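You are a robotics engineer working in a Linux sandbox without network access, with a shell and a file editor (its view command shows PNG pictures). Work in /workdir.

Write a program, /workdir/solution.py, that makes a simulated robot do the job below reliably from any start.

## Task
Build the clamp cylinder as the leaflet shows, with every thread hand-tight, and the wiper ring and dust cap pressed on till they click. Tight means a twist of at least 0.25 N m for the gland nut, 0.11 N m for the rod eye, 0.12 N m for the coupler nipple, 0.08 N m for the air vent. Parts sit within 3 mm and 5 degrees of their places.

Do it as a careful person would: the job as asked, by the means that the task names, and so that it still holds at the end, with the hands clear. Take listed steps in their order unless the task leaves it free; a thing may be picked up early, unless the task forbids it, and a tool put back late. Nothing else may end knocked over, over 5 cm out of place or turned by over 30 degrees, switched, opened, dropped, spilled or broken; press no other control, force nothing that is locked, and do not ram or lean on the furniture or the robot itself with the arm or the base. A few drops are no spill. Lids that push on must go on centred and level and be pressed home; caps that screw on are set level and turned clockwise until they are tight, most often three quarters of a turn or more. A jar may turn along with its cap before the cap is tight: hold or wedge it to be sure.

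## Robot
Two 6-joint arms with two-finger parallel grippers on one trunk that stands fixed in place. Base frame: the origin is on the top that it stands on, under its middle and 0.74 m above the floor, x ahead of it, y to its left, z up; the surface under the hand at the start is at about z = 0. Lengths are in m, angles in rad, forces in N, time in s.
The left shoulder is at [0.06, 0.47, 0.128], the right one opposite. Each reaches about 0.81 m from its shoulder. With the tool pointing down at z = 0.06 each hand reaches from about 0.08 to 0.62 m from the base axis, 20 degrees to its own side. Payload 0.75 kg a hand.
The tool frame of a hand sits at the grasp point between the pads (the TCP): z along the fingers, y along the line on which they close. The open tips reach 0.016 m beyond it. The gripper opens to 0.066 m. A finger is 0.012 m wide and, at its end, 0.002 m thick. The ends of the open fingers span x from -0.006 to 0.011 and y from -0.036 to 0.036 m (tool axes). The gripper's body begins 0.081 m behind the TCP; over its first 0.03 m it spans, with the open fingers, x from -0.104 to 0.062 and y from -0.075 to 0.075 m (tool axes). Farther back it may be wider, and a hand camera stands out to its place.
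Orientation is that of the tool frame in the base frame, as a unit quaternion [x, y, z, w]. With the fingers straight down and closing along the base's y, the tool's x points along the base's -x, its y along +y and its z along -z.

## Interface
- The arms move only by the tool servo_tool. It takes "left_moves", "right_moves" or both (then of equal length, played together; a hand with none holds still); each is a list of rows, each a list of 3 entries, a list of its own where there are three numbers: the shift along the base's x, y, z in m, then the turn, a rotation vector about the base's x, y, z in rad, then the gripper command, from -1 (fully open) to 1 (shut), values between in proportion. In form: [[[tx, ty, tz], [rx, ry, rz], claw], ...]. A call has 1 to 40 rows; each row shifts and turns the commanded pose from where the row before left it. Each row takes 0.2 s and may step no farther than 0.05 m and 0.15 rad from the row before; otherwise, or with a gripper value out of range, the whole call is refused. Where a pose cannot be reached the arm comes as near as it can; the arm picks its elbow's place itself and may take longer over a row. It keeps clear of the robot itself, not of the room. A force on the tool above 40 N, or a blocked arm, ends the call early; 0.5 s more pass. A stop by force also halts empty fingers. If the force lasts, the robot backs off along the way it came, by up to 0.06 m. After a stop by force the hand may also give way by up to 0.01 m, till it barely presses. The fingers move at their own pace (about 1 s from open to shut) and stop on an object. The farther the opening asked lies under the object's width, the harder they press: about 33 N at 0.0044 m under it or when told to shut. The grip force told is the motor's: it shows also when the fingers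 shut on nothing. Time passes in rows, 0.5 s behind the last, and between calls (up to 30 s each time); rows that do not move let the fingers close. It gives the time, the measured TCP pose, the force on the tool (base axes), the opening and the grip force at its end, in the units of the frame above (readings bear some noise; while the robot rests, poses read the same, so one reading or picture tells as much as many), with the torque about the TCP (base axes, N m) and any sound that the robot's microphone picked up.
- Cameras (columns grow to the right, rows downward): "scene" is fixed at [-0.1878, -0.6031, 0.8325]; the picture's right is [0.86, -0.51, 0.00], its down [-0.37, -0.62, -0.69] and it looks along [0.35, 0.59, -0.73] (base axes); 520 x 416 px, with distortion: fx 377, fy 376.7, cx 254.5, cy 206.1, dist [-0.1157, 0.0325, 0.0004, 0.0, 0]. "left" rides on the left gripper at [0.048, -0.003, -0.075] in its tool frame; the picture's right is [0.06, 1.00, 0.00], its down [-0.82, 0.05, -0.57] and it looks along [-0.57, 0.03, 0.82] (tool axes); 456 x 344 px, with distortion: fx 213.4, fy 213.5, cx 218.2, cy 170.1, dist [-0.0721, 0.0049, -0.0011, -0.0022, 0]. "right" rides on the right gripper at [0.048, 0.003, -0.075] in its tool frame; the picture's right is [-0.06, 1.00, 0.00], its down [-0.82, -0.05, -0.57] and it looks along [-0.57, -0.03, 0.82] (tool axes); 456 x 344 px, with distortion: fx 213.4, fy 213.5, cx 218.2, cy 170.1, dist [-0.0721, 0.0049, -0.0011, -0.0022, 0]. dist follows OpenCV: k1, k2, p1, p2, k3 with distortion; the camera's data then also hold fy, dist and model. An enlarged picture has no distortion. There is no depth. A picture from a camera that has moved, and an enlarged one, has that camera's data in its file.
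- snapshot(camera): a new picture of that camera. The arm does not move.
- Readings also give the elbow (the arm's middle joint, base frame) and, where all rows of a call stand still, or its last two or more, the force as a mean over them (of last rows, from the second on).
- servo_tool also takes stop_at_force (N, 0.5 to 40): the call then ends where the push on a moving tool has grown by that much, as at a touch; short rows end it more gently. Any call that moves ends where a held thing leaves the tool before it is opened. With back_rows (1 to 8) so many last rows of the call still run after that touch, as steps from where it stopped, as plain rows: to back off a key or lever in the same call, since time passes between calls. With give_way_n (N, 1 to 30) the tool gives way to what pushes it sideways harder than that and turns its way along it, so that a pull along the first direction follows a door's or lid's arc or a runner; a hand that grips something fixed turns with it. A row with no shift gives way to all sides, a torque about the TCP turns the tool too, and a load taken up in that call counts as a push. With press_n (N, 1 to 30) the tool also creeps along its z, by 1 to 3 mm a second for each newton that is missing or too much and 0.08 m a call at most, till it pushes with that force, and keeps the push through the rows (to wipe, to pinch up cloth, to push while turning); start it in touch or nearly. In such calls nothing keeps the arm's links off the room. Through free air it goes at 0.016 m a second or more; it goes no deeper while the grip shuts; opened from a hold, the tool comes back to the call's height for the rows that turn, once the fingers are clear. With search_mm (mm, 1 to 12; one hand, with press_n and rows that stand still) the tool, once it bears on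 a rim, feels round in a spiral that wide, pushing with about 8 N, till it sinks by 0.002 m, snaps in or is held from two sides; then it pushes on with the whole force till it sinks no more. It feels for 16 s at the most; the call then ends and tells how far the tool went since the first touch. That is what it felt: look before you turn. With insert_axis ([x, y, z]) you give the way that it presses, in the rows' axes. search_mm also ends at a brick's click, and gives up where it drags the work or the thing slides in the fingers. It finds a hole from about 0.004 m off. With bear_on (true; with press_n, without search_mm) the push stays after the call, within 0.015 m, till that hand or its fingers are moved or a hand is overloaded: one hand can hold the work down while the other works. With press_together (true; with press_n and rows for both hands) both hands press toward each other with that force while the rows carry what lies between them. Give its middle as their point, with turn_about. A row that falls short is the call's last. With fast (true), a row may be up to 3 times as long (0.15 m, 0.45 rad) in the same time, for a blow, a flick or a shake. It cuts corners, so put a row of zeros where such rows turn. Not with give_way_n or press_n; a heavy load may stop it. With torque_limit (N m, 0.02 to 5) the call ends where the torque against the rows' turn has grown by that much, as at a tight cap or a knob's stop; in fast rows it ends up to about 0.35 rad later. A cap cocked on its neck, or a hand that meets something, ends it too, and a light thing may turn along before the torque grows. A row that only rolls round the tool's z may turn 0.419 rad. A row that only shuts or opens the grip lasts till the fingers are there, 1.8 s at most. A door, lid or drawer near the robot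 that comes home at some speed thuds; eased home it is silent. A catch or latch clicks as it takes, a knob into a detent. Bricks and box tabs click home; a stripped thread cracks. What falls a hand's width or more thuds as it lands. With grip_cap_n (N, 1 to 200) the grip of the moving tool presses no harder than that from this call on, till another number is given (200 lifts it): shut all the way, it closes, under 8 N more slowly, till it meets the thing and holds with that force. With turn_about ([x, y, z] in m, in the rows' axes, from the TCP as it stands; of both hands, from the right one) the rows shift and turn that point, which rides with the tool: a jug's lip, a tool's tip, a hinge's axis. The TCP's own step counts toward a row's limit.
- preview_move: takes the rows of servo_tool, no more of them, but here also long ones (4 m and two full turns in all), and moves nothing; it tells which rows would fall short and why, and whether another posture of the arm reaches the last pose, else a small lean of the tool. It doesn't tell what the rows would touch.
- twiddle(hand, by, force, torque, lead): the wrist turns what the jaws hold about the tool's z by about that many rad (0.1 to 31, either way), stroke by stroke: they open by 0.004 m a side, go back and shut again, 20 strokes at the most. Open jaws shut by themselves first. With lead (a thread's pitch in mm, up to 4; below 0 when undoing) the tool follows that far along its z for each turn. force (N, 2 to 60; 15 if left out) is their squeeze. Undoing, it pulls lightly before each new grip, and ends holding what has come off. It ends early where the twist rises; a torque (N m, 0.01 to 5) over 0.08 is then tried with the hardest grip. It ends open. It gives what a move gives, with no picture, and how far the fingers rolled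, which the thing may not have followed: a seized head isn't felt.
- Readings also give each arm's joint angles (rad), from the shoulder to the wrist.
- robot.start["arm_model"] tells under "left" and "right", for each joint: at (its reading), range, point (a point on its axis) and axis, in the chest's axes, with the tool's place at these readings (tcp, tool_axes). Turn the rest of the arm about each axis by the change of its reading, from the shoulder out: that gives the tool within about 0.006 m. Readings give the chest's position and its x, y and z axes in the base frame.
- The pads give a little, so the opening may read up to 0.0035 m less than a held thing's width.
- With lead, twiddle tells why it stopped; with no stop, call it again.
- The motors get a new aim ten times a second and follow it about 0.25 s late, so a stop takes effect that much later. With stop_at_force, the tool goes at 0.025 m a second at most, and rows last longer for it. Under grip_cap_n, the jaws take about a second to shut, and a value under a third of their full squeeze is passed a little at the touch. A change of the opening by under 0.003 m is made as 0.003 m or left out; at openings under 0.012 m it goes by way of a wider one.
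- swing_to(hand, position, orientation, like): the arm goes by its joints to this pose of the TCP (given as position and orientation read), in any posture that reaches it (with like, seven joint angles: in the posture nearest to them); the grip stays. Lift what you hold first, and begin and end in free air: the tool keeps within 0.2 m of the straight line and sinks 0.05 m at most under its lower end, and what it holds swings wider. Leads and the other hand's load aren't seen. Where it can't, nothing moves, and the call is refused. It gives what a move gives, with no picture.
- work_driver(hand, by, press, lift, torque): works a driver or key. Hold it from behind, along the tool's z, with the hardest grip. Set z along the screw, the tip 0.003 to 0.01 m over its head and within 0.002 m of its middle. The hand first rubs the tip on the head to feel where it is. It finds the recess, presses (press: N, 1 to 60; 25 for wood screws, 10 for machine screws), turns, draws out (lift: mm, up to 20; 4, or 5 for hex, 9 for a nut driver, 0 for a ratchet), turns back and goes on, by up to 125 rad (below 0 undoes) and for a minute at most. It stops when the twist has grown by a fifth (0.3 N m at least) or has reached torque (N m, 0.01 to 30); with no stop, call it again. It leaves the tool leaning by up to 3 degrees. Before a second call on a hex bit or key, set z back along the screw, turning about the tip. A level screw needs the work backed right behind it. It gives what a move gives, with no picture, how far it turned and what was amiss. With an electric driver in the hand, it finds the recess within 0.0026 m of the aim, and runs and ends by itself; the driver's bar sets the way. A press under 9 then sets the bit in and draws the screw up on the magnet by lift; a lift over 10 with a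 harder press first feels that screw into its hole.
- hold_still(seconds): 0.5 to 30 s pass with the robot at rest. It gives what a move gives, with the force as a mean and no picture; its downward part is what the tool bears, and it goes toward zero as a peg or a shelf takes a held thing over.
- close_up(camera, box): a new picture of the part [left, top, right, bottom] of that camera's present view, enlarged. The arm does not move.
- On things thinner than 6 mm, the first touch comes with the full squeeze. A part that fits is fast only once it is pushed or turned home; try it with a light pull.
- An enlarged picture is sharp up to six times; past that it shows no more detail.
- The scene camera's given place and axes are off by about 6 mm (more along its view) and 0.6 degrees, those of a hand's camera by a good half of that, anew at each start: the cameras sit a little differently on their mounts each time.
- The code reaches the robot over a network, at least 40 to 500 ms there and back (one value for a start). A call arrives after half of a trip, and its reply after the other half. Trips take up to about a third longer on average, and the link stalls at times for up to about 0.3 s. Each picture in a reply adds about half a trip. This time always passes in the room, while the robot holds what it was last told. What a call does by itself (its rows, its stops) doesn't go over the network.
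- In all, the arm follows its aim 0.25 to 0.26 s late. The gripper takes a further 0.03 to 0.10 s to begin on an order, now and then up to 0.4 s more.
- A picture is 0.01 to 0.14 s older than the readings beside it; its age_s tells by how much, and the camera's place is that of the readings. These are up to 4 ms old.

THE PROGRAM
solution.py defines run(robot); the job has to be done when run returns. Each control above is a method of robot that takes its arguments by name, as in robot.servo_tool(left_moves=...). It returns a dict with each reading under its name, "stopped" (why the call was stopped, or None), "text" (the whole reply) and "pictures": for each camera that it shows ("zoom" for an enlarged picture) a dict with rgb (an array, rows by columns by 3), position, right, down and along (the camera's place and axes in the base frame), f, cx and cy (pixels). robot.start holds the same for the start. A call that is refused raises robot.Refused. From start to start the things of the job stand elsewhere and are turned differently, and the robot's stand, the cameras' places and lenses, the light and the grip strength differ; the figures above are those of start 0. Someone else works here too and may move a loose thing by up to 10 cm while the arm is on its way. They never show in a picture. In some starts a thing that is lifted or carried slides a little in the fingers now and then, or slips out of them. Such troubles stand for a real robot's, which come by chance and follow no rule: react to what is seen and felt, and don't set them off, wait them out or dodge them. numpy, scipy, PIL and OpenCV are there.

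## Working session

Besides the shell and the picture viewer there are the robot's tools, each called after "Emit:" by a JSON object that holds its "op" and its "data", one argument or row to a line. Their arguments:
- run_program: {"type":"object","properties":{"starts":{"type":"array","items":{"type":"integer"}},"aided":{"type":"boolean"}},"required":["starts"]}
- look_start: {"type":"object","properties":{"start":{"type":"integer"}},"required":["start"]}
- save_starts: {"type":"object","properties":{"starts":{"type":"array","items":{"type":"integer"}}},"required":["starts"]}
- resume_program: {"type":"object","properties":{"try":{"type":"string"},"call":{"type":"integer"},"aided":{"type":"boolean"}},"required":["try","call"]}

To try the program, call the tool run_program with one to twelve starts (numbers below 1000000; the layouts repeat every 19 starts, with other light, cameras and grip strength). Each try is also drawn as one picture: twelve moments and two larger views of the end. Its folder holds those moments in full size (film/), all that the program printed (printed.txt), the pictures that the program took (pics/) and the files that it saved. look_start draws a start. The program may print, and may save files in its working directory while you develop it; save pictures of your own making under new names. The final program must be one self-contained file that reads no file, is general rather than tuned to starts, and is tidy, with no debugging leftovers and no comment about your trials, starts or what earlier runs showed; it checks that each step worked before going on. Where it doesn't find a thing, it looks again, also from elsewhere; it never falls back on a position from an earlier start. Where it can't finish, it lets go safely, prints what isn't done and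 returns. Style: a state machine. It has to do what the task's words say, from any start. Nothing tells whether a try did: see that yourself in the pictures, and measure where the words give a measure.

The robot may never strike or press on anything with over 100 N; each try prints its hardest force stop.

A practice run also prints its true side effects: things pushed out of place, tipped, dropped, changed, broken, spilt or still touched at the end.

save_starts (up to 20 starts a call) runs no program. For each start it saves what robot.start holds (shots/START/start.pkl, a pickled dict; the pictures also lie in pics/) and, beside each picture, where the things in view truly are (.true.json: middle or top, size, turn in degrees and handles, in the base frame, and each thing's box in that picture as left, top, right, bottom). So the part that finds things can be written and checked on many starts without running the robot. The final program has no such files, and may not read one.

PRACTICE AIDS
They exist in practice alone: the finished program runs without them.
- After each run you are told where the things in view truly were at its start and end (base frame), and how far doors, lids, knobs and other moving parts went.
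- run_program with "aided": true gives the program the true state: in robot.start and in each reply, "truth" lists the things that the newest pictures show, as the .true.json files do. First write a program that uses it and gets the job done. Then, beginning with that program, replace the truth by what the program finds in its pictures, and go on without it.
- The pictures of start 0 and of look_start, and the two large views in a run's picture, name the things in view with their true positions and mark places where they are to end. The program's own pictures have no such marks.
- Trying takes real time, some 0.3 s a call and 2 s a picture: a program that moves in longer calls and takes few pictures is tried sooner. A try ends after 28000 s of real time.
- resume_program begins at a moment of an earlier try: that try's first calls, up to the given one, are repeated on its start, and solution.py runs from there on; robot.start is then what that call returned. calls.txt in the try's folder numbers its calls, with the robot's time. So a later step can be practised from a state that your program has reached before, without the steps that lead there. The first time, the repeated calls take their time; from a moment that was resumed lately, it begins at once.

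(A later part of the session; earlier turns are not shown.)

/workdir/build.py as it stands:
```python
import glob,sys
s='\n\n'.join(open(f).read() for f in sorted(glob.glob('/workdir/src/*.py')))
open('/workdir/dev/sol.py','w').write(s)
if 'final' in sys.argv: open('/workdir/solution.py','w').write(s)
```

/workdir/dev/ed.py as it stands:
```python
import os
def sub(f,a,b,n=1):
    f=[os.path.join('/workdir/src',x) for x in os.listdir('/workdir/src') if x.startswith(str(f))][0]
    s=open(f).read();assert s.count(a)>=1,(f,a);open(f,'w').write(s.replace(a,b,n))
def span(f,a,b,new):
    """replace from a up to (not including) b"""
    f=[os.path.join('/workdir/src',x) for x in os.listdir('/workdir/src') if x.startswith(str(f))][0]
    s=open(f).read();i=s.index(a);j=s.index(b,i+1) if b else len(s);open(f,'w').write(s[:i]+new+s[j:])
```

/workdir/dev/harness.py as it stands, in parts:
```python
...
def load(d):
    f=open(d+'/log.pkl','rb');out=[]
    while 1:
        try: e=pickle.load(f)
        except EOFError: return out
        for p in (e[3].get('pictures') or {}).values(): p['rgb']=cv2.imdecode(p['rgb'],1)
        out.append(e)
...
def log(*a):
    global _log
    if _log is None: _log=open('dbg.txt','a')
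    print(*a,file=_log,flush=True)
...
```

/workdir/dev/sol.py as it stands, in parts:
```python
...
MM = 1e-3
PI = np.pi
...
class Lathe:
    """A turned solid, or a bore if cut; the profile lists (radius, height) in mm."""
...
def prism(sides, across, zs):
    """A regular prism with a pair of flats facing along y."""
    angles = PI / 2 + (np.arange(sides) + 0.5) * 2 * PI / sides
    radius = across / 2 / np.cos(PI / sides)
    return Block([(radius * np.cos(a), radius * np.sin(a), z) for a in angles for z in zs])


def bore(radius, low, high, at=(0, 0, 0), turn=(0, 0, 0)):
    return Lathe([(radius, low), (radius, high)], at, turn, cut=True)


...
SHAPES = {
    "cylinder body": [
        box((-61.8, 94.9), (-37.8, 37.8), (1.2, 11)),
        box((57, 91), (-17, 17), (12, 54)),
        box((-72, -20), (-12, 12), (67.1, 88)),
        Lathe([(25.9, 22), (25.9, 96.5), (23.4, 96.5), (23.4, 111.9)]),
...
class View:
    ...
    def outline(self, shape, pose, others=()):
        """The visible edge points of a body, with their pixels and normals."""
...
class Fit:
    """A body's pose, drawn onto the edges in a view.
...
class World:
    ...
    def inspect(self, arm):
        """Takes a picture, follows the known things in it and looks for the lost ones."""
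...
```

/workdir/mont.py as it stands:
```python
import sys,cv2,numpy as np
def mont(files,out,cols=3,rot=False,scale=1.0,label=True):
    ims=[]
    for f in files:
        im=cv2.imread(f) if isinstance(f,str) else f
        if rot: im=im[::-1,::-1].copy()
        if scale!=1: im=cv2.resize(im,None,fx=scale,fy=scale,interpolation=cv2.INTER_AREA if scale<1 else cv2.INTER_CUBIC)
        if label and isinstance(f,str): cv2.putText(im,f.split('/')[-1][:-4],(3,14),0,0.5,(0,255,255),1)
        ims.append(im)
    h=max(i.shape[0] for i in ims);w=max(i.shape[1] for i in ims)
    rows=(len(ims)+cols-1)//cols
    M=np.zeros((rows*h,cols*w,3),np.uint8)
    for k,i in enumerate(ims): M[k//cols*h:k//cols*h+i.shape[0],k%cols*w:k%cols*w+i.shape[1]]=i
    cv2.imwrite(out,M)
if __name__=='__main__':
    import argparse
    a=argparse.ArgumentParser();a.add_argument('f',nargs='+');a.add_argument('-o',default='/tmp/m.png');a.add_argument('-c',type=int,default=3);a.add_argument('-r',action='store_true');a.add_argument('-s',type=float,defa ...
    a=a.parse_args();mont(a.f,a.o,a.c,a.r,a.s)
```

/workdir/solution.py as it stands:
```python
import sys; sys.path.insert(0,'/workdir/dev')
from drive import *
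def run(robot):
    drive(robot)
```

```bash
cd /workdir; grep -n "" runs/042_start10/dbg.txt | sed -n '/== insert air vent/,$p' | head -60 | cut -c1-230
```

```text
172:== insert air vent call 126 t242 [ 21.1 -89.5  29.7] tilt 0.2
173:   127 t248 servo l 20  [209.4  60.1 137.4] F 1 -1 2 Tz 0.04 roll 0.927 gap 16.0 33   
174:   128 HELD air vent True e [0.7] n [128] [ 1.2  1.1 29.1] axis [  16.4    1.8 -999.9] change [-0.   0.1  0.  -4.  -4.8 -1.3]
175:   zoom 129 cylinder body q0.80 e0.82 n457 [214.8   8.6  59. ] [ 0.   2.   2.4 -4.  -0.9  1.6]
176:   130 t251 servo l 4  [210.1  63.4 121.7] F 1 -2 2 Tz 0.05 roll 0.915 gap 16.0 33   
177:   131 t252 servo l 1  [210.5  62.9 120. ] F -1 -1 2 Tz 0.07 roll 0.913 gap 16.0 33   
178:     lower to 92.0 True [ 0.8  0.3 92.3]
179:   132 t253 servo l 1  [210.7  63.6 119.8] F 1 -3 0 Tz -0.04 roll 0.915 gap 16.0 33   
180:     settled True [ 0.3 -0.7  0.3 -1.5 -0.3 -2.2] -> [ 0.5 -0.   0.2  0.4  2.5  2.2] in 1
181:   133 t254 servo l 3  [211.5  65.1 112.1] F 1 -0 8 Tz -0.08 roll 0.915 gap 16.0 33   
182:     lower to 84.0 True [-1.6  1.4 84.6]
183:     lower to 84.0 True [-1.6  1.4 84.6]
184:== fasten air vent call 133 t254 [214.2  79.7  84.6] tilt 0.4
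185:== screw air vent call 133 t254 [214.2  79.7  84.6] tilt 0.4
186:   134 t260 servo l 17 {'torque_limit': 0.12, 'press_n': 3} [206.   64.4 111.7] F -1 -1 6 Tz 0.08 roll -1.374 gap 16.0 33   
187:   135 t261 servo l 8 {'stop_at_force': 1} [206.   64.3 111.7] F 1 -1 3 Tz -0.07 roll -1.375 gap 16.0 33 stopped in row 1 (left hand): the force on the tool changed by as much as was asked; the commanded pose now lies on the r
188:== let_go air vent call 135 t261 [211.4  77.3  84.1] tilt 1.5
189:   136 t262 servo l 2  [205.5  64.2 111.8] F 1 -2 1 Tz 0.04 roll -1.375 gap 32.8 0   
190:   137 t264 servo l 6  [204.5  66.1 130.6] F -0 0 -3 Tz 0.01 roll -1.375 gap 32.8 0   
191:== check air vent call 137 t264 [211.4  77.3  84.1] tilt 1.5
192:   138 t267 servo l 11  [203.9  63.2 137.8] F -1 -0 -1 Tz -0.04 roll 2.8 gap 32.8 0   
193:   140 MOUNTED air vent True e [0.75, 0.71] n [137, 149] [-60.5  -0.5  84.3] axis [   6.    -5.9 1000. ] change [-1.4  0.9  0.1 31.7 -0.6 -7.7]
194:== regrip air vent call 140 t267 [211.9  79.6  84.3] tilt 0.5
195:   141 t269 servo l 2  [210.6  64.8 124. ] F 2 -7 0 Tz -0.02 roll 2.812 gap 32.8 0   
196:   142 t270 servo l 2  [208.3  68.  115.2] F 3 -8 0 Tz 0.05 roll 2.808 gap 32.8 0   
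197:   143 t271 servo l 1  [207.   67.5 113.7] F -0 -1 2 Tz 0.06 roll 2.805 gap 32.8 0   
198:   144 t272 servo l 1  [207.2  67.8 111.3] F -2 4 -1 Tz 0.03 roll 2.805 gap 32.8 0   
199:     settled True [ 0.5  0.6  4.7  0.5 -5.9  0.3] -> [-0.6  0.3  0.8 -1.1  2.   0.9] in 2
200:   145 t273 servo l 2 {'grip_cap_n': 200} [208.2  67.2 111.2] F -0 -1 2 Tz -0.01 roll 2.805 gap 16.0 33   
201:== fasten air vent call 145 t273 [212.5  79.6  84.3] tilt 0.5
202:== screw air vent call 145 t273 [212.5  79.6  84.3] tilt 0.5
203:   146 t276 servo l 8 {'torque_limit': 0.12, 'press_n': 3} [209.2  66.8 111. ] F 0 -2 5 Tz 0.02 roll 1.724 gap 16.0 33   
204:   147 t278 servo l 8 {'stop_at_force': 1} [209.2  66.9 111.1] F -1 2 0 Tz 0.1 roll 1.717 gap 16.0 33 stopped in row 3 (left hand): the force on the tool changed by as much as was asked; the commanded pose now lies on the row'
205:== let_go air vent call 147 t278 [213.6  79.3  84.2] tilt 1.5
206:   148 t279 servo l 2  [208.8  67.1 111. ] F 0 0 -0 Tz 0.07 roll 1.717 gap 32.8 0   
207:   149 t281 servo l 6  [207.7  69.6 130.3] F 0 0 -3 Tz 0.06 roll 1.716 gap 32.8 0   
208:== check air vent call 149 t281 [213.6  79.3  84.2] tilt 1.5
209:   150 t282 servo l 3  [207.7  68.4 134.1] F 0 0 -3 Tz -0.06 roll 2.761 gap 32.8 0   
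210:   152 MOUNTED air vent True e [0.76, 0.67] n [141, 150] [-60.5  -0.5  83.9] axis [   4.3   -4.7 1000. ] change [ -0.3  -1.6  -0.3 -20.6   9.3  -4.7]
211:== regrip air vent call 152 t282 [212.3  79.3  83.9] tilt 0.4
212:   153 t284 servo l 2  [207.6  63.5 131.3] F 1 -2 3 Tz 0.05 roll 2.761 gap 32.8 0   
213:   154 t286 servo l 3  [207.5  66.6 114.7] F -0 -1 0 Tz 0.08 roll 2.754 gap 32.8 0   
214:   155 t287 servo l 1  [208.3  67.2 110.9] F -1 -2 2 Tz 0.06 roll 2.751 gap 32.8 0   
215:     settled True [-0.6 -0.7  4.5 -0.7 -0.9 -1.8] -> [ 0.1 -0.1  0.7  1.3 -0.1 -2.7] in 1
216:   156 t288 servo l 2 {'grip_cap_n': 200} [208.5  67.4 110.1] F -2 3 -0 Tz 0.06 roll 2.749 gap 16.0 33   
217:== fasten air vent call 156 t288 [212.6  79.3  83.9] tilt 0.4
218:== screw air vent call 156 t288 [212.6  79.3  83.9] tilt 0.4
219:   157 t290 servo l 7 {'torque_limit': 0.12, 'press_n': 3} [209.4  66.8 110.1] F -1 -2 6 Tz 0.08 roll 1.862 gap 16.0 33   
220:   158 t291 servo l 8 {'stop_at_force': 1} [209.3  66.8 110.1] F 0 1 -1 Tz 0.02 roll 1.861 gap 16.0 33 stopped in row 3 (left hand): the force on the tool changed by as much as was asked; the commanded pose now lies on the row
221:== let_go air vent call 158 t291 [212.9  78.9  83.8] tilt 0.7
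222:   159 t292 servo l 2  [209.4  67.  110.1] F -0 1 0 Tz 0.1 roll 1.859 gap 32.8 0   
223:   160 t294 servo l 6  [208.7  69.5 128.8] F 0 1 -3 Tz 0.05 roll 1.857 gap 32.8 0   
224:== check air vent call 160 t294 [212.9  78.9  83.8] tilt 0.7
225:   161 t296 servo l 3  [209.1  69.3 129.8] F 1 0 -2 Tz -0.06 roll 2.901 gap 32.8 0   
226:   163 MOUNTED air vent True e [0.71, 0.74] n [146, 151] [-60.3  -0.7  83.6] axis [   5.    -3.3 1000. ] change [-0.3 -0.7 -0.1 -7.3  9.6 -0.5]
227:== regrip air vent call 163 t296 [212.2  79.4  83.6] tilt 0.3
228:   164 t298 servo l 1  [209.2  65.6 127.2] F 3 -7 1 Tz -0.09 roll 2.916 gap 32.8 0   
229:   165 t299 servo l 2  [206.7  67.2 117. ] F 1 -3 2 Tz 0.04 roll 2.915 gap 32.8 0   
230:   166 t300 servo l 1  [207.6  67.2 113.2] F 1 -2 2 Tz 0.08 roll 2.909 gap 32.8 0   
231:   167 t300 servo l 1  [207.5  67.8 109.8] F 1 -0 2 Tz 0.08 roll 2.901 gap 32.8 0   
```

```bash
cd /workdir; sed -n '/== choose return spring/,$p' runs/042_start11/dbg.txt | head -44 | cut -c1-230
```

```text
== choose return spring call 504 t836 [281.  208.5   0. ] tilt 0.0
   plan left yaw 5.50 lean 0 turn 0.0 ease 0.99 gap 55.4 mounts False cpu 1.2
== pick return spring call 504 t836 [281.  208.5   0. ] tilt 0.0
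   505 t843 servo r 19  [ 303.5 -467.7  311.8] F 4 1 4 Tz 0.03 roll 0.044 gap 34.5 0   
   506 t847 servo l 14  [280.7 203.8  80.3] F 1 -1 1 Tz 0.06 roll 0.061 gap 55.7 0   
   zoom 507 return spring q0.76 e0.67 n266 [280.7 208.2  26.5] [ -0.   -0.7   0.  -14.4  -9.7  -1.3]
   508 t849 servo l 4  [282.2 204.6  52.4] F 1 -0 3 Tz -0.04 roll 0.075 gap 55.7 0   
   509 t850 servo l 2  [281.5 203.   41.3] F 0 -0 2 Tz -0.01 roll 0.077 gap 55.7 0   
   510 t851 servo l 1  [281.2 203.3  36.3] F 0 -1 2 Tz 0.03 roll 0.077 gap 55.7 0   
     settled True [ 0.2 -0.2  4.6 -2.  -0.9  2.6] -> [-0.2  0.1 -0.3  2.3  4.5  4.2] in 1
   511 t852 servo l 2 {'grip_cap_n': 15} [281.4 203.1  35.9] F 1 -2 2 Tz -0.02 roll 0.077 gap 39.7 0   
!! TROUBLE pick the fingers did not close on the return spring
== recover return spring call 511 t852 [281.  208.2   0. ] tilt 0.0
   512 t853 servo l 2  [281.5 203.   35.9] F 1 -0 0 Tz -0.04 roll 0.077 gap 55.7 0   
   513 t855 servo l 6  [280.  205.1  61.3] F 0 1 -4 Tz 0.0 roll 0.077 gap 55.7 0   
== choose return spring call 513 t855 [281.  208.2   0. ] tilt 0.0
   plan left yaw 4.97 lean 0 turn 0.0 ease 0.96 gap 55.4 mounts False cpu 1.1
== pick return spring call 513 t855 [281.  208.2   0. ] tilt 0.0
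   514 t859 servo l 11  [281.8 200.3  82.1] F -0 -0 2 Tz 0.08 roll -0.459 gap 55.7 0   
   zoom 515 return spring q0.77 e0.74 n270 [281.1 208.7  26.9] [  0.2   0.1   0.4 -13.   -3.8   1. ]
   516 t861 servo l 4  [280.2 201.6  49.3] F 1 -0 3 Tz -0.05 roll -0.459 gap 55.7 0   
   517 t862 servo l 1  [279.8 202.1  41.2] F 0 -2 2 Tz 0.0 roll -0.456 gap 55.7 0   
   518 t863 servo l 1  [279.2 202.7  36.5] F 0 -2 2 Tz -0.03 roll -0.456 gap 55.7 0   
     settled True [-0.5 -0.4  4.5 -4.6 -1.1 -3.2] -> [-1.1  0.2 -0.1  0.1  2.9 -3.3] in 1
   519 t864 servo l 2 {'grip_cap_n': 15} [278.7 203.3  36.3] F 1 -1 -0 Tz 0.03 roll -0.454 gap 39.7 0   
!! TROUBLE pick the fingers did not close on the return spring
== recover return spring call 519 t864 [281.  208.3   0. ] tilt 0.0
   520 t865 servo l 2  [279.  202.9  36.3] F 1 -1 0 Tz 0.06 roll -0.454 gap 56.3 0   
   521 t867 servo l 6  [277.6 205.2  62.1] F -0 0 -4 Tz -0.01 roll -0.454 gap 56.3 0   
== choose return spring call 521 t867 [281.  208.3   0. ] tilt 0.0
   plan left yaw 6.02 lean 0 turn 0.0 ease 0.94 gap 55.3 mounts False cpu 1.2
== pick return spring call 521 t867 [281.  208.3   0. ] tilt 0.0
   522 t872 servo l 15  [282.5 203.6  80.1] F -0 -0 2 Tz -0.04 roll 0.586 gap 56.3 0   
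   zoom 523 return spring q0.75 e0.66 n269 [280.  208.2  27.1] [ -0.6  -0.1   0.6  -3.  -15.4   1.4]
   524 t873 servo l 4  [282.3 203.5  52.1] F 1 -0 2 Tz -0.08 roll 0.586 gap 56.3 0   
   525 t874 servo l 2  [282.7 203.8  42.4] F -1 -1 2 Tz 0.05 roll 0.585 gap 56.3 0   
   526 t875 servo l 1  [282.1 204.3  36.3] F 0 -1 2 Tz 0.09 roll 0.579 gap 56.3 0   
     settled True [ 0.8 -0.4  5.6 -0.5  2.4  6. ] -> [ 0.2  0.1 -0.5 -3.9 -0.4 -0.1] in 1
   527 t876 servo l 2 {'grip_cap_n': 15} [282.1 204.3  36. ] F 2 -2 1 Tz 0.04 roll 0.572 gap 40.3 0   
!! TROUBLE pick the fingers did not close on the return spring
== recover return spring call 527 t876 [280.9 208.2   0. ] tilt 0.0
   528 t877 servo l 2  [282.1 204.3  36. ] F 1 -2 1 Tz 0.07 roll 0.572 gap 56.3 0   
   529 t879 servo l 6  [280.7 206.5  61.6] F -1 0 -3 Tz 0.02 roll 0.572 gap 56.3 0   
== choose return spring call 529 t879 [280.9 208.2   0. ] tilt 0.0
```

```bash
cd /workdir; ls runs/042_start18/v_*nipple* runs/042_start4/v_*nipple* | wc -l; python3 mont.py $(ls runs/042_start18/v_*nipple* | head -9) $(ls runs/042_start4/v_*nipple* | head -7) -c 4 -s 0.8 -o /tmp/a.png; cat src/20_solids.py | head -110
```

```text
42
# ---------------------------------------------------------------- solids

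def along_line(a, b, spacing):
    """Evenly spread points on a line, and its direction at each."""
    count = int(round(norm(b - a) / spacing))
    share = (np.arange(count)[:, None] + 0.5) / max(count, 1)
    return a + share * (b - a), np.tile(unit(b - a), (count, 1))


class Lathe:
    """A turned solid, or a bore if cut; the profile lists (radius, height) in mm."""

    def __init__(self, profile, at=(0, 0, 0), turn=(0, 0, 0), cut=False):
        self.profile = np.array(profile, float) * MM
        self.pose = frame(np.array(at) * MM, rot(turn))
        self.local = inverse(self.pose)
        self.cut = cut
        low, high = self.profile[0, 1], self.profile[-1, 1]
        self.centre = carry(self.pose, Z * (low + high) / 2)
        self.radius = np.hypot(self.profile[:, 0].max(), (high - low) / 2)
        self.points = self.skin(4 * MM)

    def gap(self, points):
        """Roughly the distance to the surface, negative inside."""
        x, y, z = np.moveaxis(carry(self.local, points), -1, 0)
        radii, heights = self.profile.T
        beyond = np.maximum(heights[0] - z, z - heights[-1])
        return np.maximum(np.hypot(x, y) - np.interp(z, heights, radii), beyond)

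    def edges(self, eye, spacing):
        """Points and directions of its rims, and of its outline from the eye."""
        found = []
        for radius, height in self.profile:
            count = max(12, int(2 * PI * radius / spacing))
            a = np.arange(count) * 2 * PI / count
            ring = np.c_[np.cos(a), np.sin(a), 0 * a]
            found.append((radius * ring + Z * height, np.cross(Z, ring)))
        eye = carry(self.local, eye)
        for (r0, z0), (r1, z1) in zip(self.profile, self.profile[1:]):
            if self.cut or z1 - z0 < spacing:
                continue
            level = r0 + (r1 - r0) / (z1 - z0) * (eye[2] - z0)
            half = np.arccos(np.clip(level / (norm(eye[:2]) + 1e-9), -1, 1))
            for a in heading(eye) + np.array([-half, half]):
                out = np.array([np.cos(a), np.sin(a), 0])
                found.append(along_line(r0 * out + Z * z0, r1 * out + Z * z1, spacing))
        points, directions = map(np.vstack, zip(*found))
        return carry(self.pose, points), directions @ self.pose[:3, :3].T

    def skin(self, spacing):
        """Points all over its surface."""
        radii, heights = self.profile.T
        levels = np.r_[heights, np.arange(heights[0], heights[-1], 2 * spacing)[1:]]
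        radii = np.r_[radii, np.interp(levels[len(radii):], heights, radii)]
        count = 4 * int(np.clip(PI * radii.max() / spacing / 2, 3, 6))
        angles = np.arange(count) * 2 * PI / count
        rings = [np.c_[r * np.cos(angles), r * np.sin(angles), np.full(count, z)]
                 for r, z in zip(radii, levels)]
        return carry(self.pose, np.vstack(rings))


class Block:
    """The convex solid around some corners, given in mm."""

    cut = False

    def __init__(self, corners):
        self.corners = np.array(corners, float) * MM
        hull = ConvexHull(self.corners)
        self.planes = np.unique(hull.equations.round(6), axis=0)
        self.lines = [
            self.corners[np.intersect1d(hull.simplices[i], hull.simplices[j])]
            for i, around in enumerate(hull.neighbors) for j in around
            if i < j and hull.equations[i, :3] @ hull.equations[j, :3] < 0.98]
        self.centre = self.corners.mean(0)
        self.radius = norm(self.corners - self.centre, axis=1).max()
        self.points = self.skin(4 * MM)

    def gap(self, points):
        return (points @ self.planes[:, :3].T + self.planes[:, 3]).max(-1)

    def edges(self, eye, spacing):
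        return tuple(map(np.vstack, zip(*(along_line(a, b, spacing) for a, b in self.lines))))

    def skin(self, spacing):
        return np.vstack([self.corners, self.edges(None, spacing)[0]])


def box(xs, ys, zs):
    return Block(grid(xs, ys, zs))


def prism(sides, across, zs):
    """A regular prism with a pair of flats facing along y."""
    angles = PI / 2 + (np.arange(sides) + 0.5) * 2 * PI / sides
    radius = across / 2 / np.cos(PI / sides)
    return Block([(radius * np.cos(a), radius * np.sin(a), z) for a in angles for z in zs])


def bore(radius, low, high, at=(0, 0, 0), turn=(0, 0, 0)):
    return Lathe([(radius, low), (radius, high)], at, turn, cut=True)


def within(shape, points):
    """Which points lie inside a shape, which is a list of solids."""
    inside = np.zeros(points.shape[:-1], bool)
    for solid in sorted(shape, key=lambda solid: solid.cut):
        near = ((points - solid.centre) ** 2).sum(-1) < (solid.radius + MM) ** 2
        if near.any():
            gap = solid.gap(points[near])
```

View /tmp/a.png

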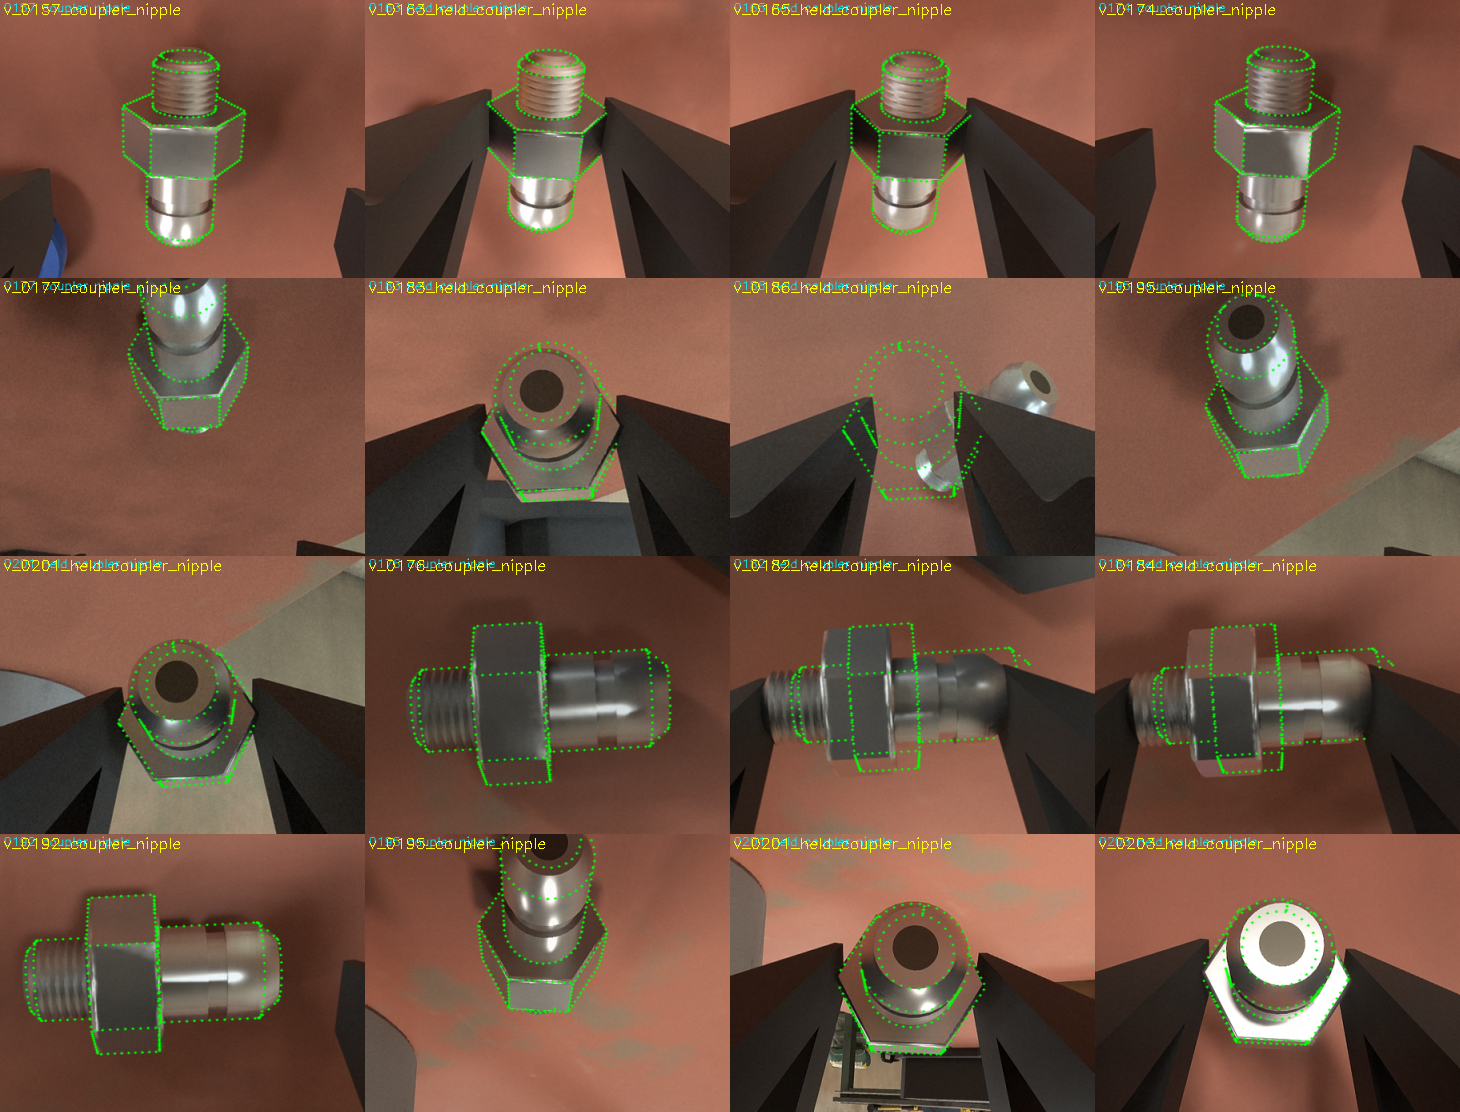

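```bash
cd /workdir; python3 mont.py $(ls runs/042_start18/v_*rod_eye* | head -8) $(ls runs/042_start11/v_*rod_eye* | sed -n '1,6p;16p;17p') -c 4 -s 0.8 -o /tmp/a.png; sed -n 110,160p src/20_solids.py
```

```text
            gap = solid.gap(points[near])
            if solid.cut:
                inside[near] &= gap > 0.1 * MM
            else:
                inside[near] |= gap < -0.1 * MM
    return inside


SIGHT_STEPS = np.cumsum(np.linspace(0.4, 5, 90)) * MM


def hidden(points, eye, bodies):
    """Which points the bodies, pairs of shape and pose, hide from the eye."""
    rays, lengths = unit(eye - points), norm(eye - points, axis=1)
    blocked = np.zeros(len(points), bool)
    for shape, pose in bodies:
        centres = carry(pose, [solid.centre for solid in shape])[:, None] - points
        radii = np.array([solid.radius for solid in shape])[:, None]
        ahead = np.clip((centres * rays).sum(-1), 0, lengths)
        near = norm(centres - ahead[..., None] * rays, axis=-1) < radii
        which = np.flatnonzero(near.any(0) & ~blocked)
        if len(which):
            first = np.where(near, np.maximum(ahead - radii, 0), np.inf).min(0)[which]
            steps = np.minimum(first[:, None] + SIGHT_STEPS, lengths[which, None])
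            probes = points[which, None] + rays[which, None] * steps[..., None]
            blocked[which] = within(shape, carry(inverse(pose), probes)).any(1)
    return blocked


def clearance(points, bodies, enough=0.03):
    """The least gap between the points and the bodies, up to enough."""
    least = enough
    for shape, pose in bodies:
        local = carry(inverse(pose), points)
        low, high = local.min(0), local.max(0)
        for solid in shape:
            off = norm(solid.centre - np.clip(solid.centre, low, high))
            if not solid.cut and off < solid.radius + least:
                least = min(least, solid.gap(local).min())
    return least


def gaps(points, bodies):
    """The gap between each point and the nearest of the bodies."""
    return np.min([solid.gap(carry(inverse(pose), points))
                   for shape, pose in bodies for solid in shape if not solid.cut], axis=0)
```

View /tmp/a.png

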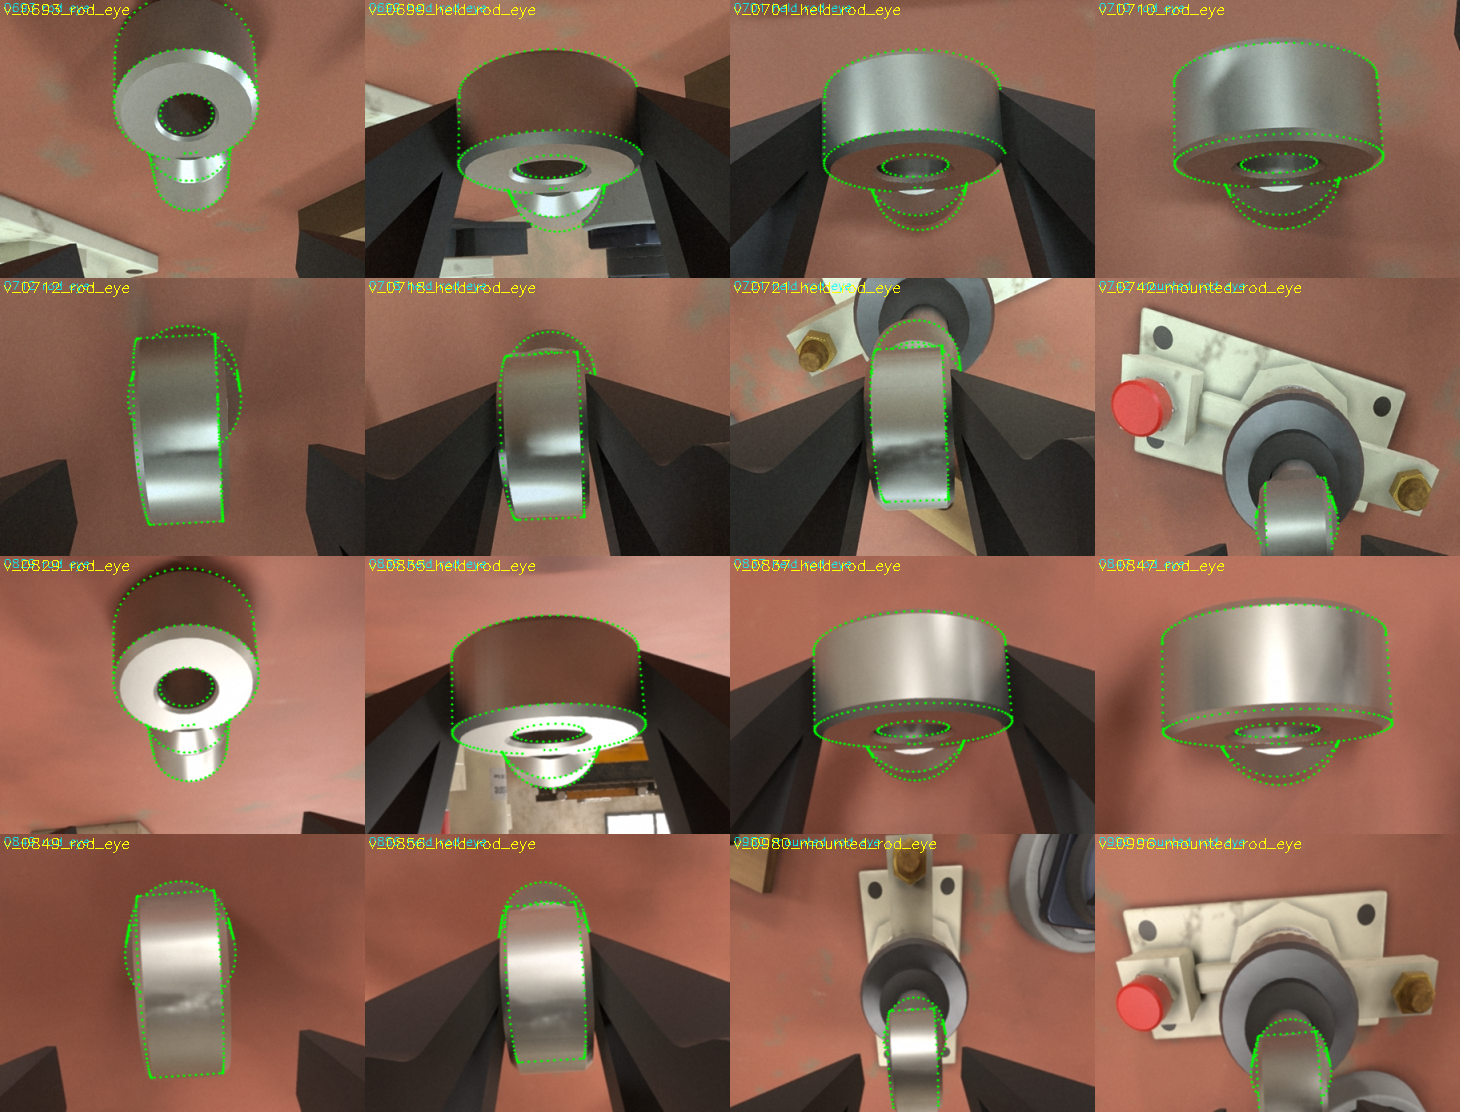

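```bash
cd /workdir; python3 - <<'E'
import json,glob,collections,numpy as np
S=collections.defaultdict(list)
for f in glob.glob('shots/*/pics/*scene*.true.json'):
    d=json.load(open(f))
    for t in (d if isinstance(d,list) else d.get('things',d)):
        S[t['name']].append(t)
for k,v in S.items(): print(k,len(v),collections.Counter(tuple(t['size']) for t in v).most_common(3), collections.Counter(t.get('middle',t.get('top'))[2] for t in v).most_common(3))
print(v[0])
E
python3 - <<'E'
import pickle,glob,collections
C=collections.Counter()
for p in glob.glob('/workdir/runs/*/fits.pkl'):
    f=open(p,'rb')
    while 1:
        try: e=pickle.load(f)
        except EOFError: break
        C[e['name'][5:]]+=1
print(sorted(C.items()))
E
```

```text
[('air vent', 17), ('coupler nipple', 17), ('cylinder body', 170), ('dust cap', 11), ('gland nut', 46), ('guide bush', 16), ('held air vent', 20), ('held coupler nipple', 20), ('held dust cap', 10), ('held gland nut', 6), ('held guide bush', 16), ('held piston rod', 10), ('held return spring', 14), ('held rod eye', 8), ('held rod seal', 14), ('held stop tube', 14), ('held wiper ring', 4), ('mounted air vent', 44), ('mounted coupler nipple', 22), ('mounted dust cap', 3), ('mounted gland nut', 14), ('mounted guide bush', 4), ('mounted piston rod', 4), ('mounted return spring', 6), ('mounted rod eye', 56), ('mounted rod seal', 5), ('mounted stop tube', 4), ('mounted wiper ring', 2), ('piston rod', 52), ('return spring', 21), ('rod eye', 6), ('rod seal', 14), ('stop tube', 59), ('wiper ring', 72)]Traceback (most recent call last):
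  File "<stdin>", line 7, in <module>
    self.update(iterable, **kwds)
    ~~~~~~~~~~~^^^^^^^^^^^^^^^^^^
    _count_elements(self, iterable)
    ~~~~~~~~~~~~~~~^^^^^^^^^^^^^^^^
  File "<stdin>", line 7, in <genexpr>
TypeError: 'NoneType' object is not subscriptable
```

```bash
cd /workdir; python3 - <<'E'
import json,glob,collections,numpy as np
S=collections.defaultdict(list)
for f in glob.glob('shots/*/pics/*scene*.true.json'):
    d=json.load(open(f))
    for t in (d if isinstance(d,list) else d.get('things',d)):
        S[t['name']].append(t)
for k,v in S.items(): print(k,len(v),collections.Counter(tuple(t['size'] or ()) for t in v).most_common(2), collections.Counter((t.get('middle') or t.get('top') or [0,0,0])[2] for t in v).most_common(3))
E
cat > dev/fitdata.py <<'E'
import pickle,glob,cv2,numpy as np,sol,os
from sol import *
import harness
class V(View):
    tool=pose=None
    def __init__(s,e,rgb):
        s.rgb=rgb;s.f=e['f'];s.middle=e['middle'];s.size=np.array(rgb.shape[1::-1]);s.tool=e['tool'];s.pose=e['cam'];s.gap=e['gap']
        s.tones=cv2.GaussianBlur(np.sqrt(rgb.astype(np.float32)/255),(0,0),0.8);s.slopes={};s.tints={}
        logs=np.log(cv2.GaussianBlur(rgb.astype(np.float32),(0,0),0.8)+4);s.colour=(logs[...,::2]-logs[...,1:2]-e['table']).astype(np.float32)
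def entries(part,runs='*'):
    out=[]
    for p in sorted(glob.glob(f'/workdir/runs/{runs}/fits.pkl')):
        f=open(p,'rb');L=None;d=os.path.dirname(p);old=int(d.split('/')[-1][:3])<=42
        while 1:
            try: e=pickle.load(f)
            except EOFError: break
            if not e['name'].endswith(part): continue
            e['run']=d.split('/')[-1];e['kind']=e['name'].split()[1] if e['name'].split()[1] in('held','mounted') else 'table'
            if e['kind']=='mounted' and old:
                if L is None: L={x[0]:x for x in harness.load(d)}
                pic=L[int(e['name'][:4])][3]['pictures']['zoom'];e['f']=pic['f'];e['middle']=np.array([pic['cx'],pic['cy']]);rgb=pic['rgb']
                e['others']=[(k,P) for k,P in e['others'] if k!=part]+[('cylinder body',None)]
            else: rgb=cv2.imdecode(e['jpg'],1)
            e['view']=V(e,rgb);e['bodies']=[(SHAPES[k],P) for k,P in e['others'] if k and P is not None]
            out.append(e)
    return out
def draw(es,shape,poses,out,cols=5,sc=.7):
    ims=[]
    for e,P in zip(es,poses):
        im=e['view'].rgb[:,:,::-1].copy()
        for u in e['view'].outline(shape,P,e['bodies'])[1]: cv2.circle(im,tuple(np.round(u*16).astype(int)),16,(0,255,0),-1,cv2.LINE_AA,4)
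        im=cv2.resize(im,(456,344));cv2.putText(im,e['run'][9:]+' '+e['name'][:9]+f" {e.get('score',0):.2f}",(4,16),0,.6,(255,255,0),2);ims.append(im)
    while len(ims)%cols: ims.append(ims[0]*0)
    cv2.imwrite(out,cv2.resize(np.vstack([np.hstack(ims[i:i+cols]) for i in range(0,len(ims),cols)]),None,fx=sc,fy=sc,interpolation=cv2.INTER_AREA))
SP={'table':[5*MM,5*MM,MM,.01,.01,.15],'held':[2*MM,2*MM,2*MM,.06,.06,.06],'mounted':[MM,MM,3*MM,.02,.02,.2]}
def refit(es,shape,keep=False):
    r=[]
    for e in es:
        f=Fit(e['view'],shape,e['pose'],SP[e['kind']],e['bodies'],reach=1.5*MM);r.append(f)
        if keep: e['pose']=f.pose;e['score']=f.score
    return r
def optimise(es,make,p,step=.4,rounds=4):
    def val(p):
        try: return np.mean([f.score for f in refit(es,make(**p))])
        except Exception as x: return -1
    p=dict(p);refit(es,make(**p),True);best=val(p);print('start',round(best,3))
    for r in range(rounds):
        for k in p:
            for s in(step,-step):
                ok=0
                while 1:
                    q=dict(p);q[k]=round(p[k]+s,2);v=val(q)
                    if v>best+.0015: best,p,ok=v,q,1
                    else: break
                if ok: break
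        refit(es,make(**p),True);best=val(p);print(round(best,3),p,flush=True);step=max(step*.6,.15)
    return p
E
sed -i 's/if fits: shot(fits\[0\].view,\[part.body\],f.{n:04d} {nm\[8:\]} {part}.,fits\[0\].o)/if fits: shot(fits[-1].view,[part.body],f"{n:04d} {nm[8:]} {part}",fits[-1].o)/' dev/drive.py; grep -n "shot(" dev/drive.py
cd dev; python3 - <<'E'
from ed import *
sub(20,"""        for radius, height in self.profile:
            count""","""        slopes = np.arctan2(*np.diff(self.profile, axis=0).T)
        for radius, height in self.profile[np.r_[True, abs(np.diff(slopes)) > 0.4, True]]:
            count""")
E
cd ..; python3 build.py; cd dev; cat > t21.py <<'E'
from fitdata import *
import sys
if sys.argv[1]=='nipple':
    es=entries('coupler nipple')
    def make(rt=6.5,h0=10.3,h1=20.7,af=22,rs=7.4,g0=27.5,g1=30.5,rg=6.3,sh=36,top=40,r_top=5.5,rb=3):
        return [Lathe([(5,0),(rt,1.5),(rt,10)]),prism(6,af,(h0,h1)),Lathe([(rs,21),(rs,g0)]),Lathe([(rg,g0),(rg,g1)]),Lathe([(rs,g1),(rs,sh),((rs+r_top)/2+.3,(sh+top)/2),(r_top,top)]),bore(rb,top-.5,top)]
if sys.argv[1]=='eye':
    es=entries('rod eye');es=[e for i,e in enumerate(es) if e['kind']!='mounted' or i%4==0]
    def make(rs=11.5,h1=14,r2=8,h2=20,R=17,t=8,c=1.5,rb=6.25,cb=1,h=35):
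        return [Lathe([(rs,0),(rs,h1),(r2,h2)]),bore(6.5,0,13),Lathe([(R-c,-t),(R,c-t),(R,t-c),(R-c,t)],(0,0,h),X*PI/2),bore(rb+cb,-t,t,(0,0,h),X*PI/2)]
import inspect
p={k:v.default for k,v in inspect.signature(make).parameters.items()}
refit(es,make(**p),True);es=[e for e in es if e['score']>.25];print(len(es))
es=es[::max(1,len(es)//25)]
p=optimise(es,make,p)
draw(es[:25],make(**p),[e['pose'] for e in es],f'/tmp/{sys.argv[1]}.png')
E
(timeout 550 python3 t21.py nipple > /tmp/n.txt 2>&1 &) ; timeout 550 python3 t21.py eye; sleep 20; cat /tmp/n.txt
```

```text
cylinder body 19 [((0.167, 0.076, 0.112), 19)] [(0, 19)]
piston rod 19 [((0.039, 0.039, 0.159), 19)] [(0, 19)]
stop tube 19 [((0.026, 0.026, 0.03), 19)] [(0, 19)]
return spring 18 [((0.036, 0.036, 0.053), 18)] [(0, 18)]
guide bush 19 [((0.046, 0.046, 0.022), 19)] [(0, 19)]
rod seal 18 [((0.03, 0.03, 0.008), 18)] [(0, 18)]
coupler nipple 19 [((0.025, 0.022, 0.04), 19)] [(0, 19)]
air vent 19 [((0.02, 0.017, 0.03), 19)] [(0, 19)]
dust cap 17 [((0.023, 0.023, 0.022), 17)] [(0, 17)]
gland nut 19 [((0.058, 0.058, 0.039), 19)] [(0, 19)]
wiper ring 19 [((0.035, 0.035, 0.012), 19)] [(0, 19)]
rod eye 19 [((0.034, 0.024, 0.052), 19)] [(0, 19)]
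leaflet 19 [((0.42, 0.193, 0.265), 19)] [(0, 19)]
fitting holder 17 [((0.11, 0.052, 0.02), 17)] [(0, 17)]
23:                if fits: shot(fits[-1].view,[part.body],f"{n:04d} {nm[8:]} {part}",fits[-1].o)
28
start 0.638
0.673 {'rs': 11.9, 'h1': 14.4, 'r2': 8, 'h2': 20, 'R': 17, 't': 8, 'c': 1.5, 'rb': 6.65, 'cb': 1, 'h': 35}
0.675 {'rs': 11.9, 'h1': 14.4, 'r2': 8, 'h2': 20, 'R': 16.76, 't': 8, 'c': 1.5, 'rb': 6.65, 'cb': 1, 'h': 35}
0.675 {'rs': 11.9, 'h1': 14.4, 'r2': 8, 'h2': 20, 'R': 16.76, 't': 8, 'c': 1.5, 'rb': 6.65, 'cb': 1, 'h': 35}
0.675 {'rs': 11.9, 'h1': 14.4, 'r2': 8, 'h2': 20, 'R': 16.76, 't': 8, 'c': 1.5, 'rb': 6.65, 'cb': 1, 'h': 35}
54
start 0.59
0.635 {'rt': 6.5, 'h0': 10.3, 'h1': 20.7, 'af': 22, 'rs': 7.4, 'g0': 28.3, 'g1': 31.3, 'rg': 6.3, 'sh': 36.8, 'top': 40, 'r_top': 5.5, 'rb': 3}
0.641 {'rt': 6.5, 'h0': 10.54, 'h1': 20.7, 'af': 22, 'rs': 7.4, 'g0': 28.3, 'g1': 31.3, 'rg': 6.3, 'sh': 36.8, 'top': 40, 'r_top': 5.5, 'rb': 3}
0.641 {'rt': 6.5, 'h0': 10.54, 'h1': 20.7, 'af': 22, 'rs': 7.4, 'g0': 28.3, 'g1': 31.3, 'rg': 6.3, 'sh': 36.8, 'top': 40, 'r_top': 5.5, 'rb': 3}
```

View /tmp/eye.png

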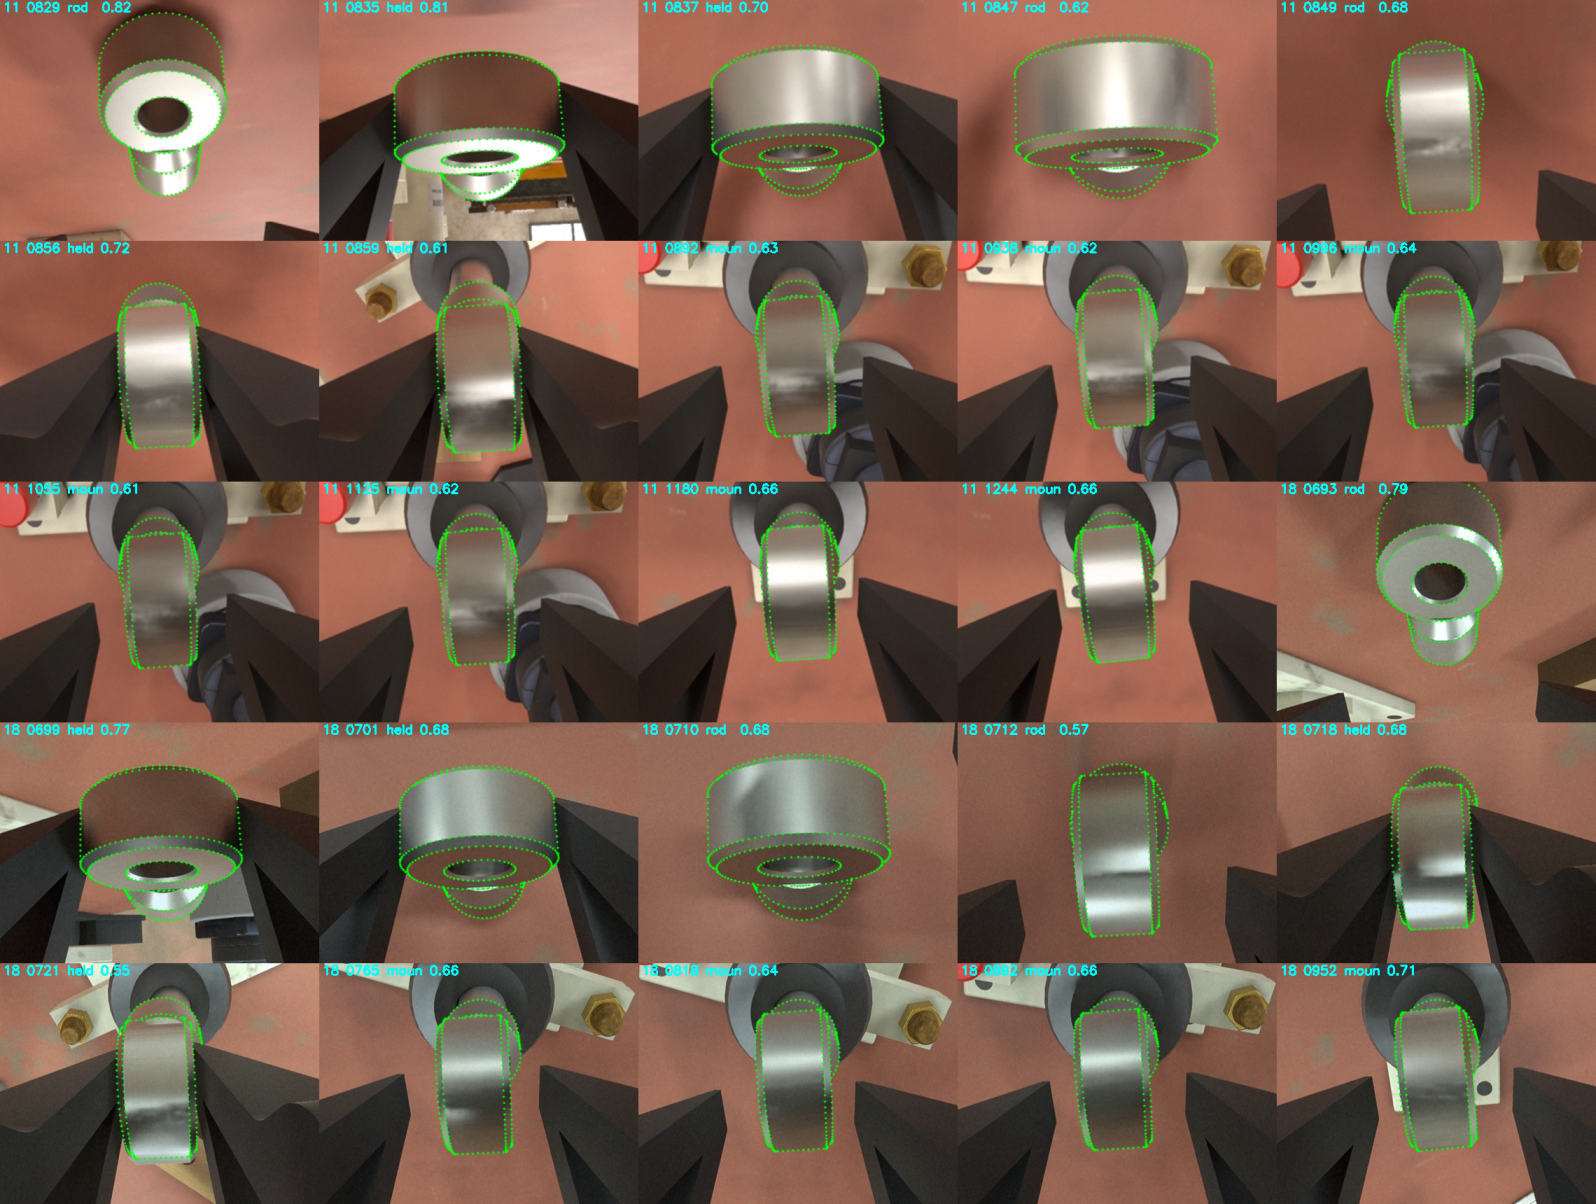

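View /tmp/nipple.png

```text
The path /tmp/nipple.png does not exist. Please provide a valid path.
```

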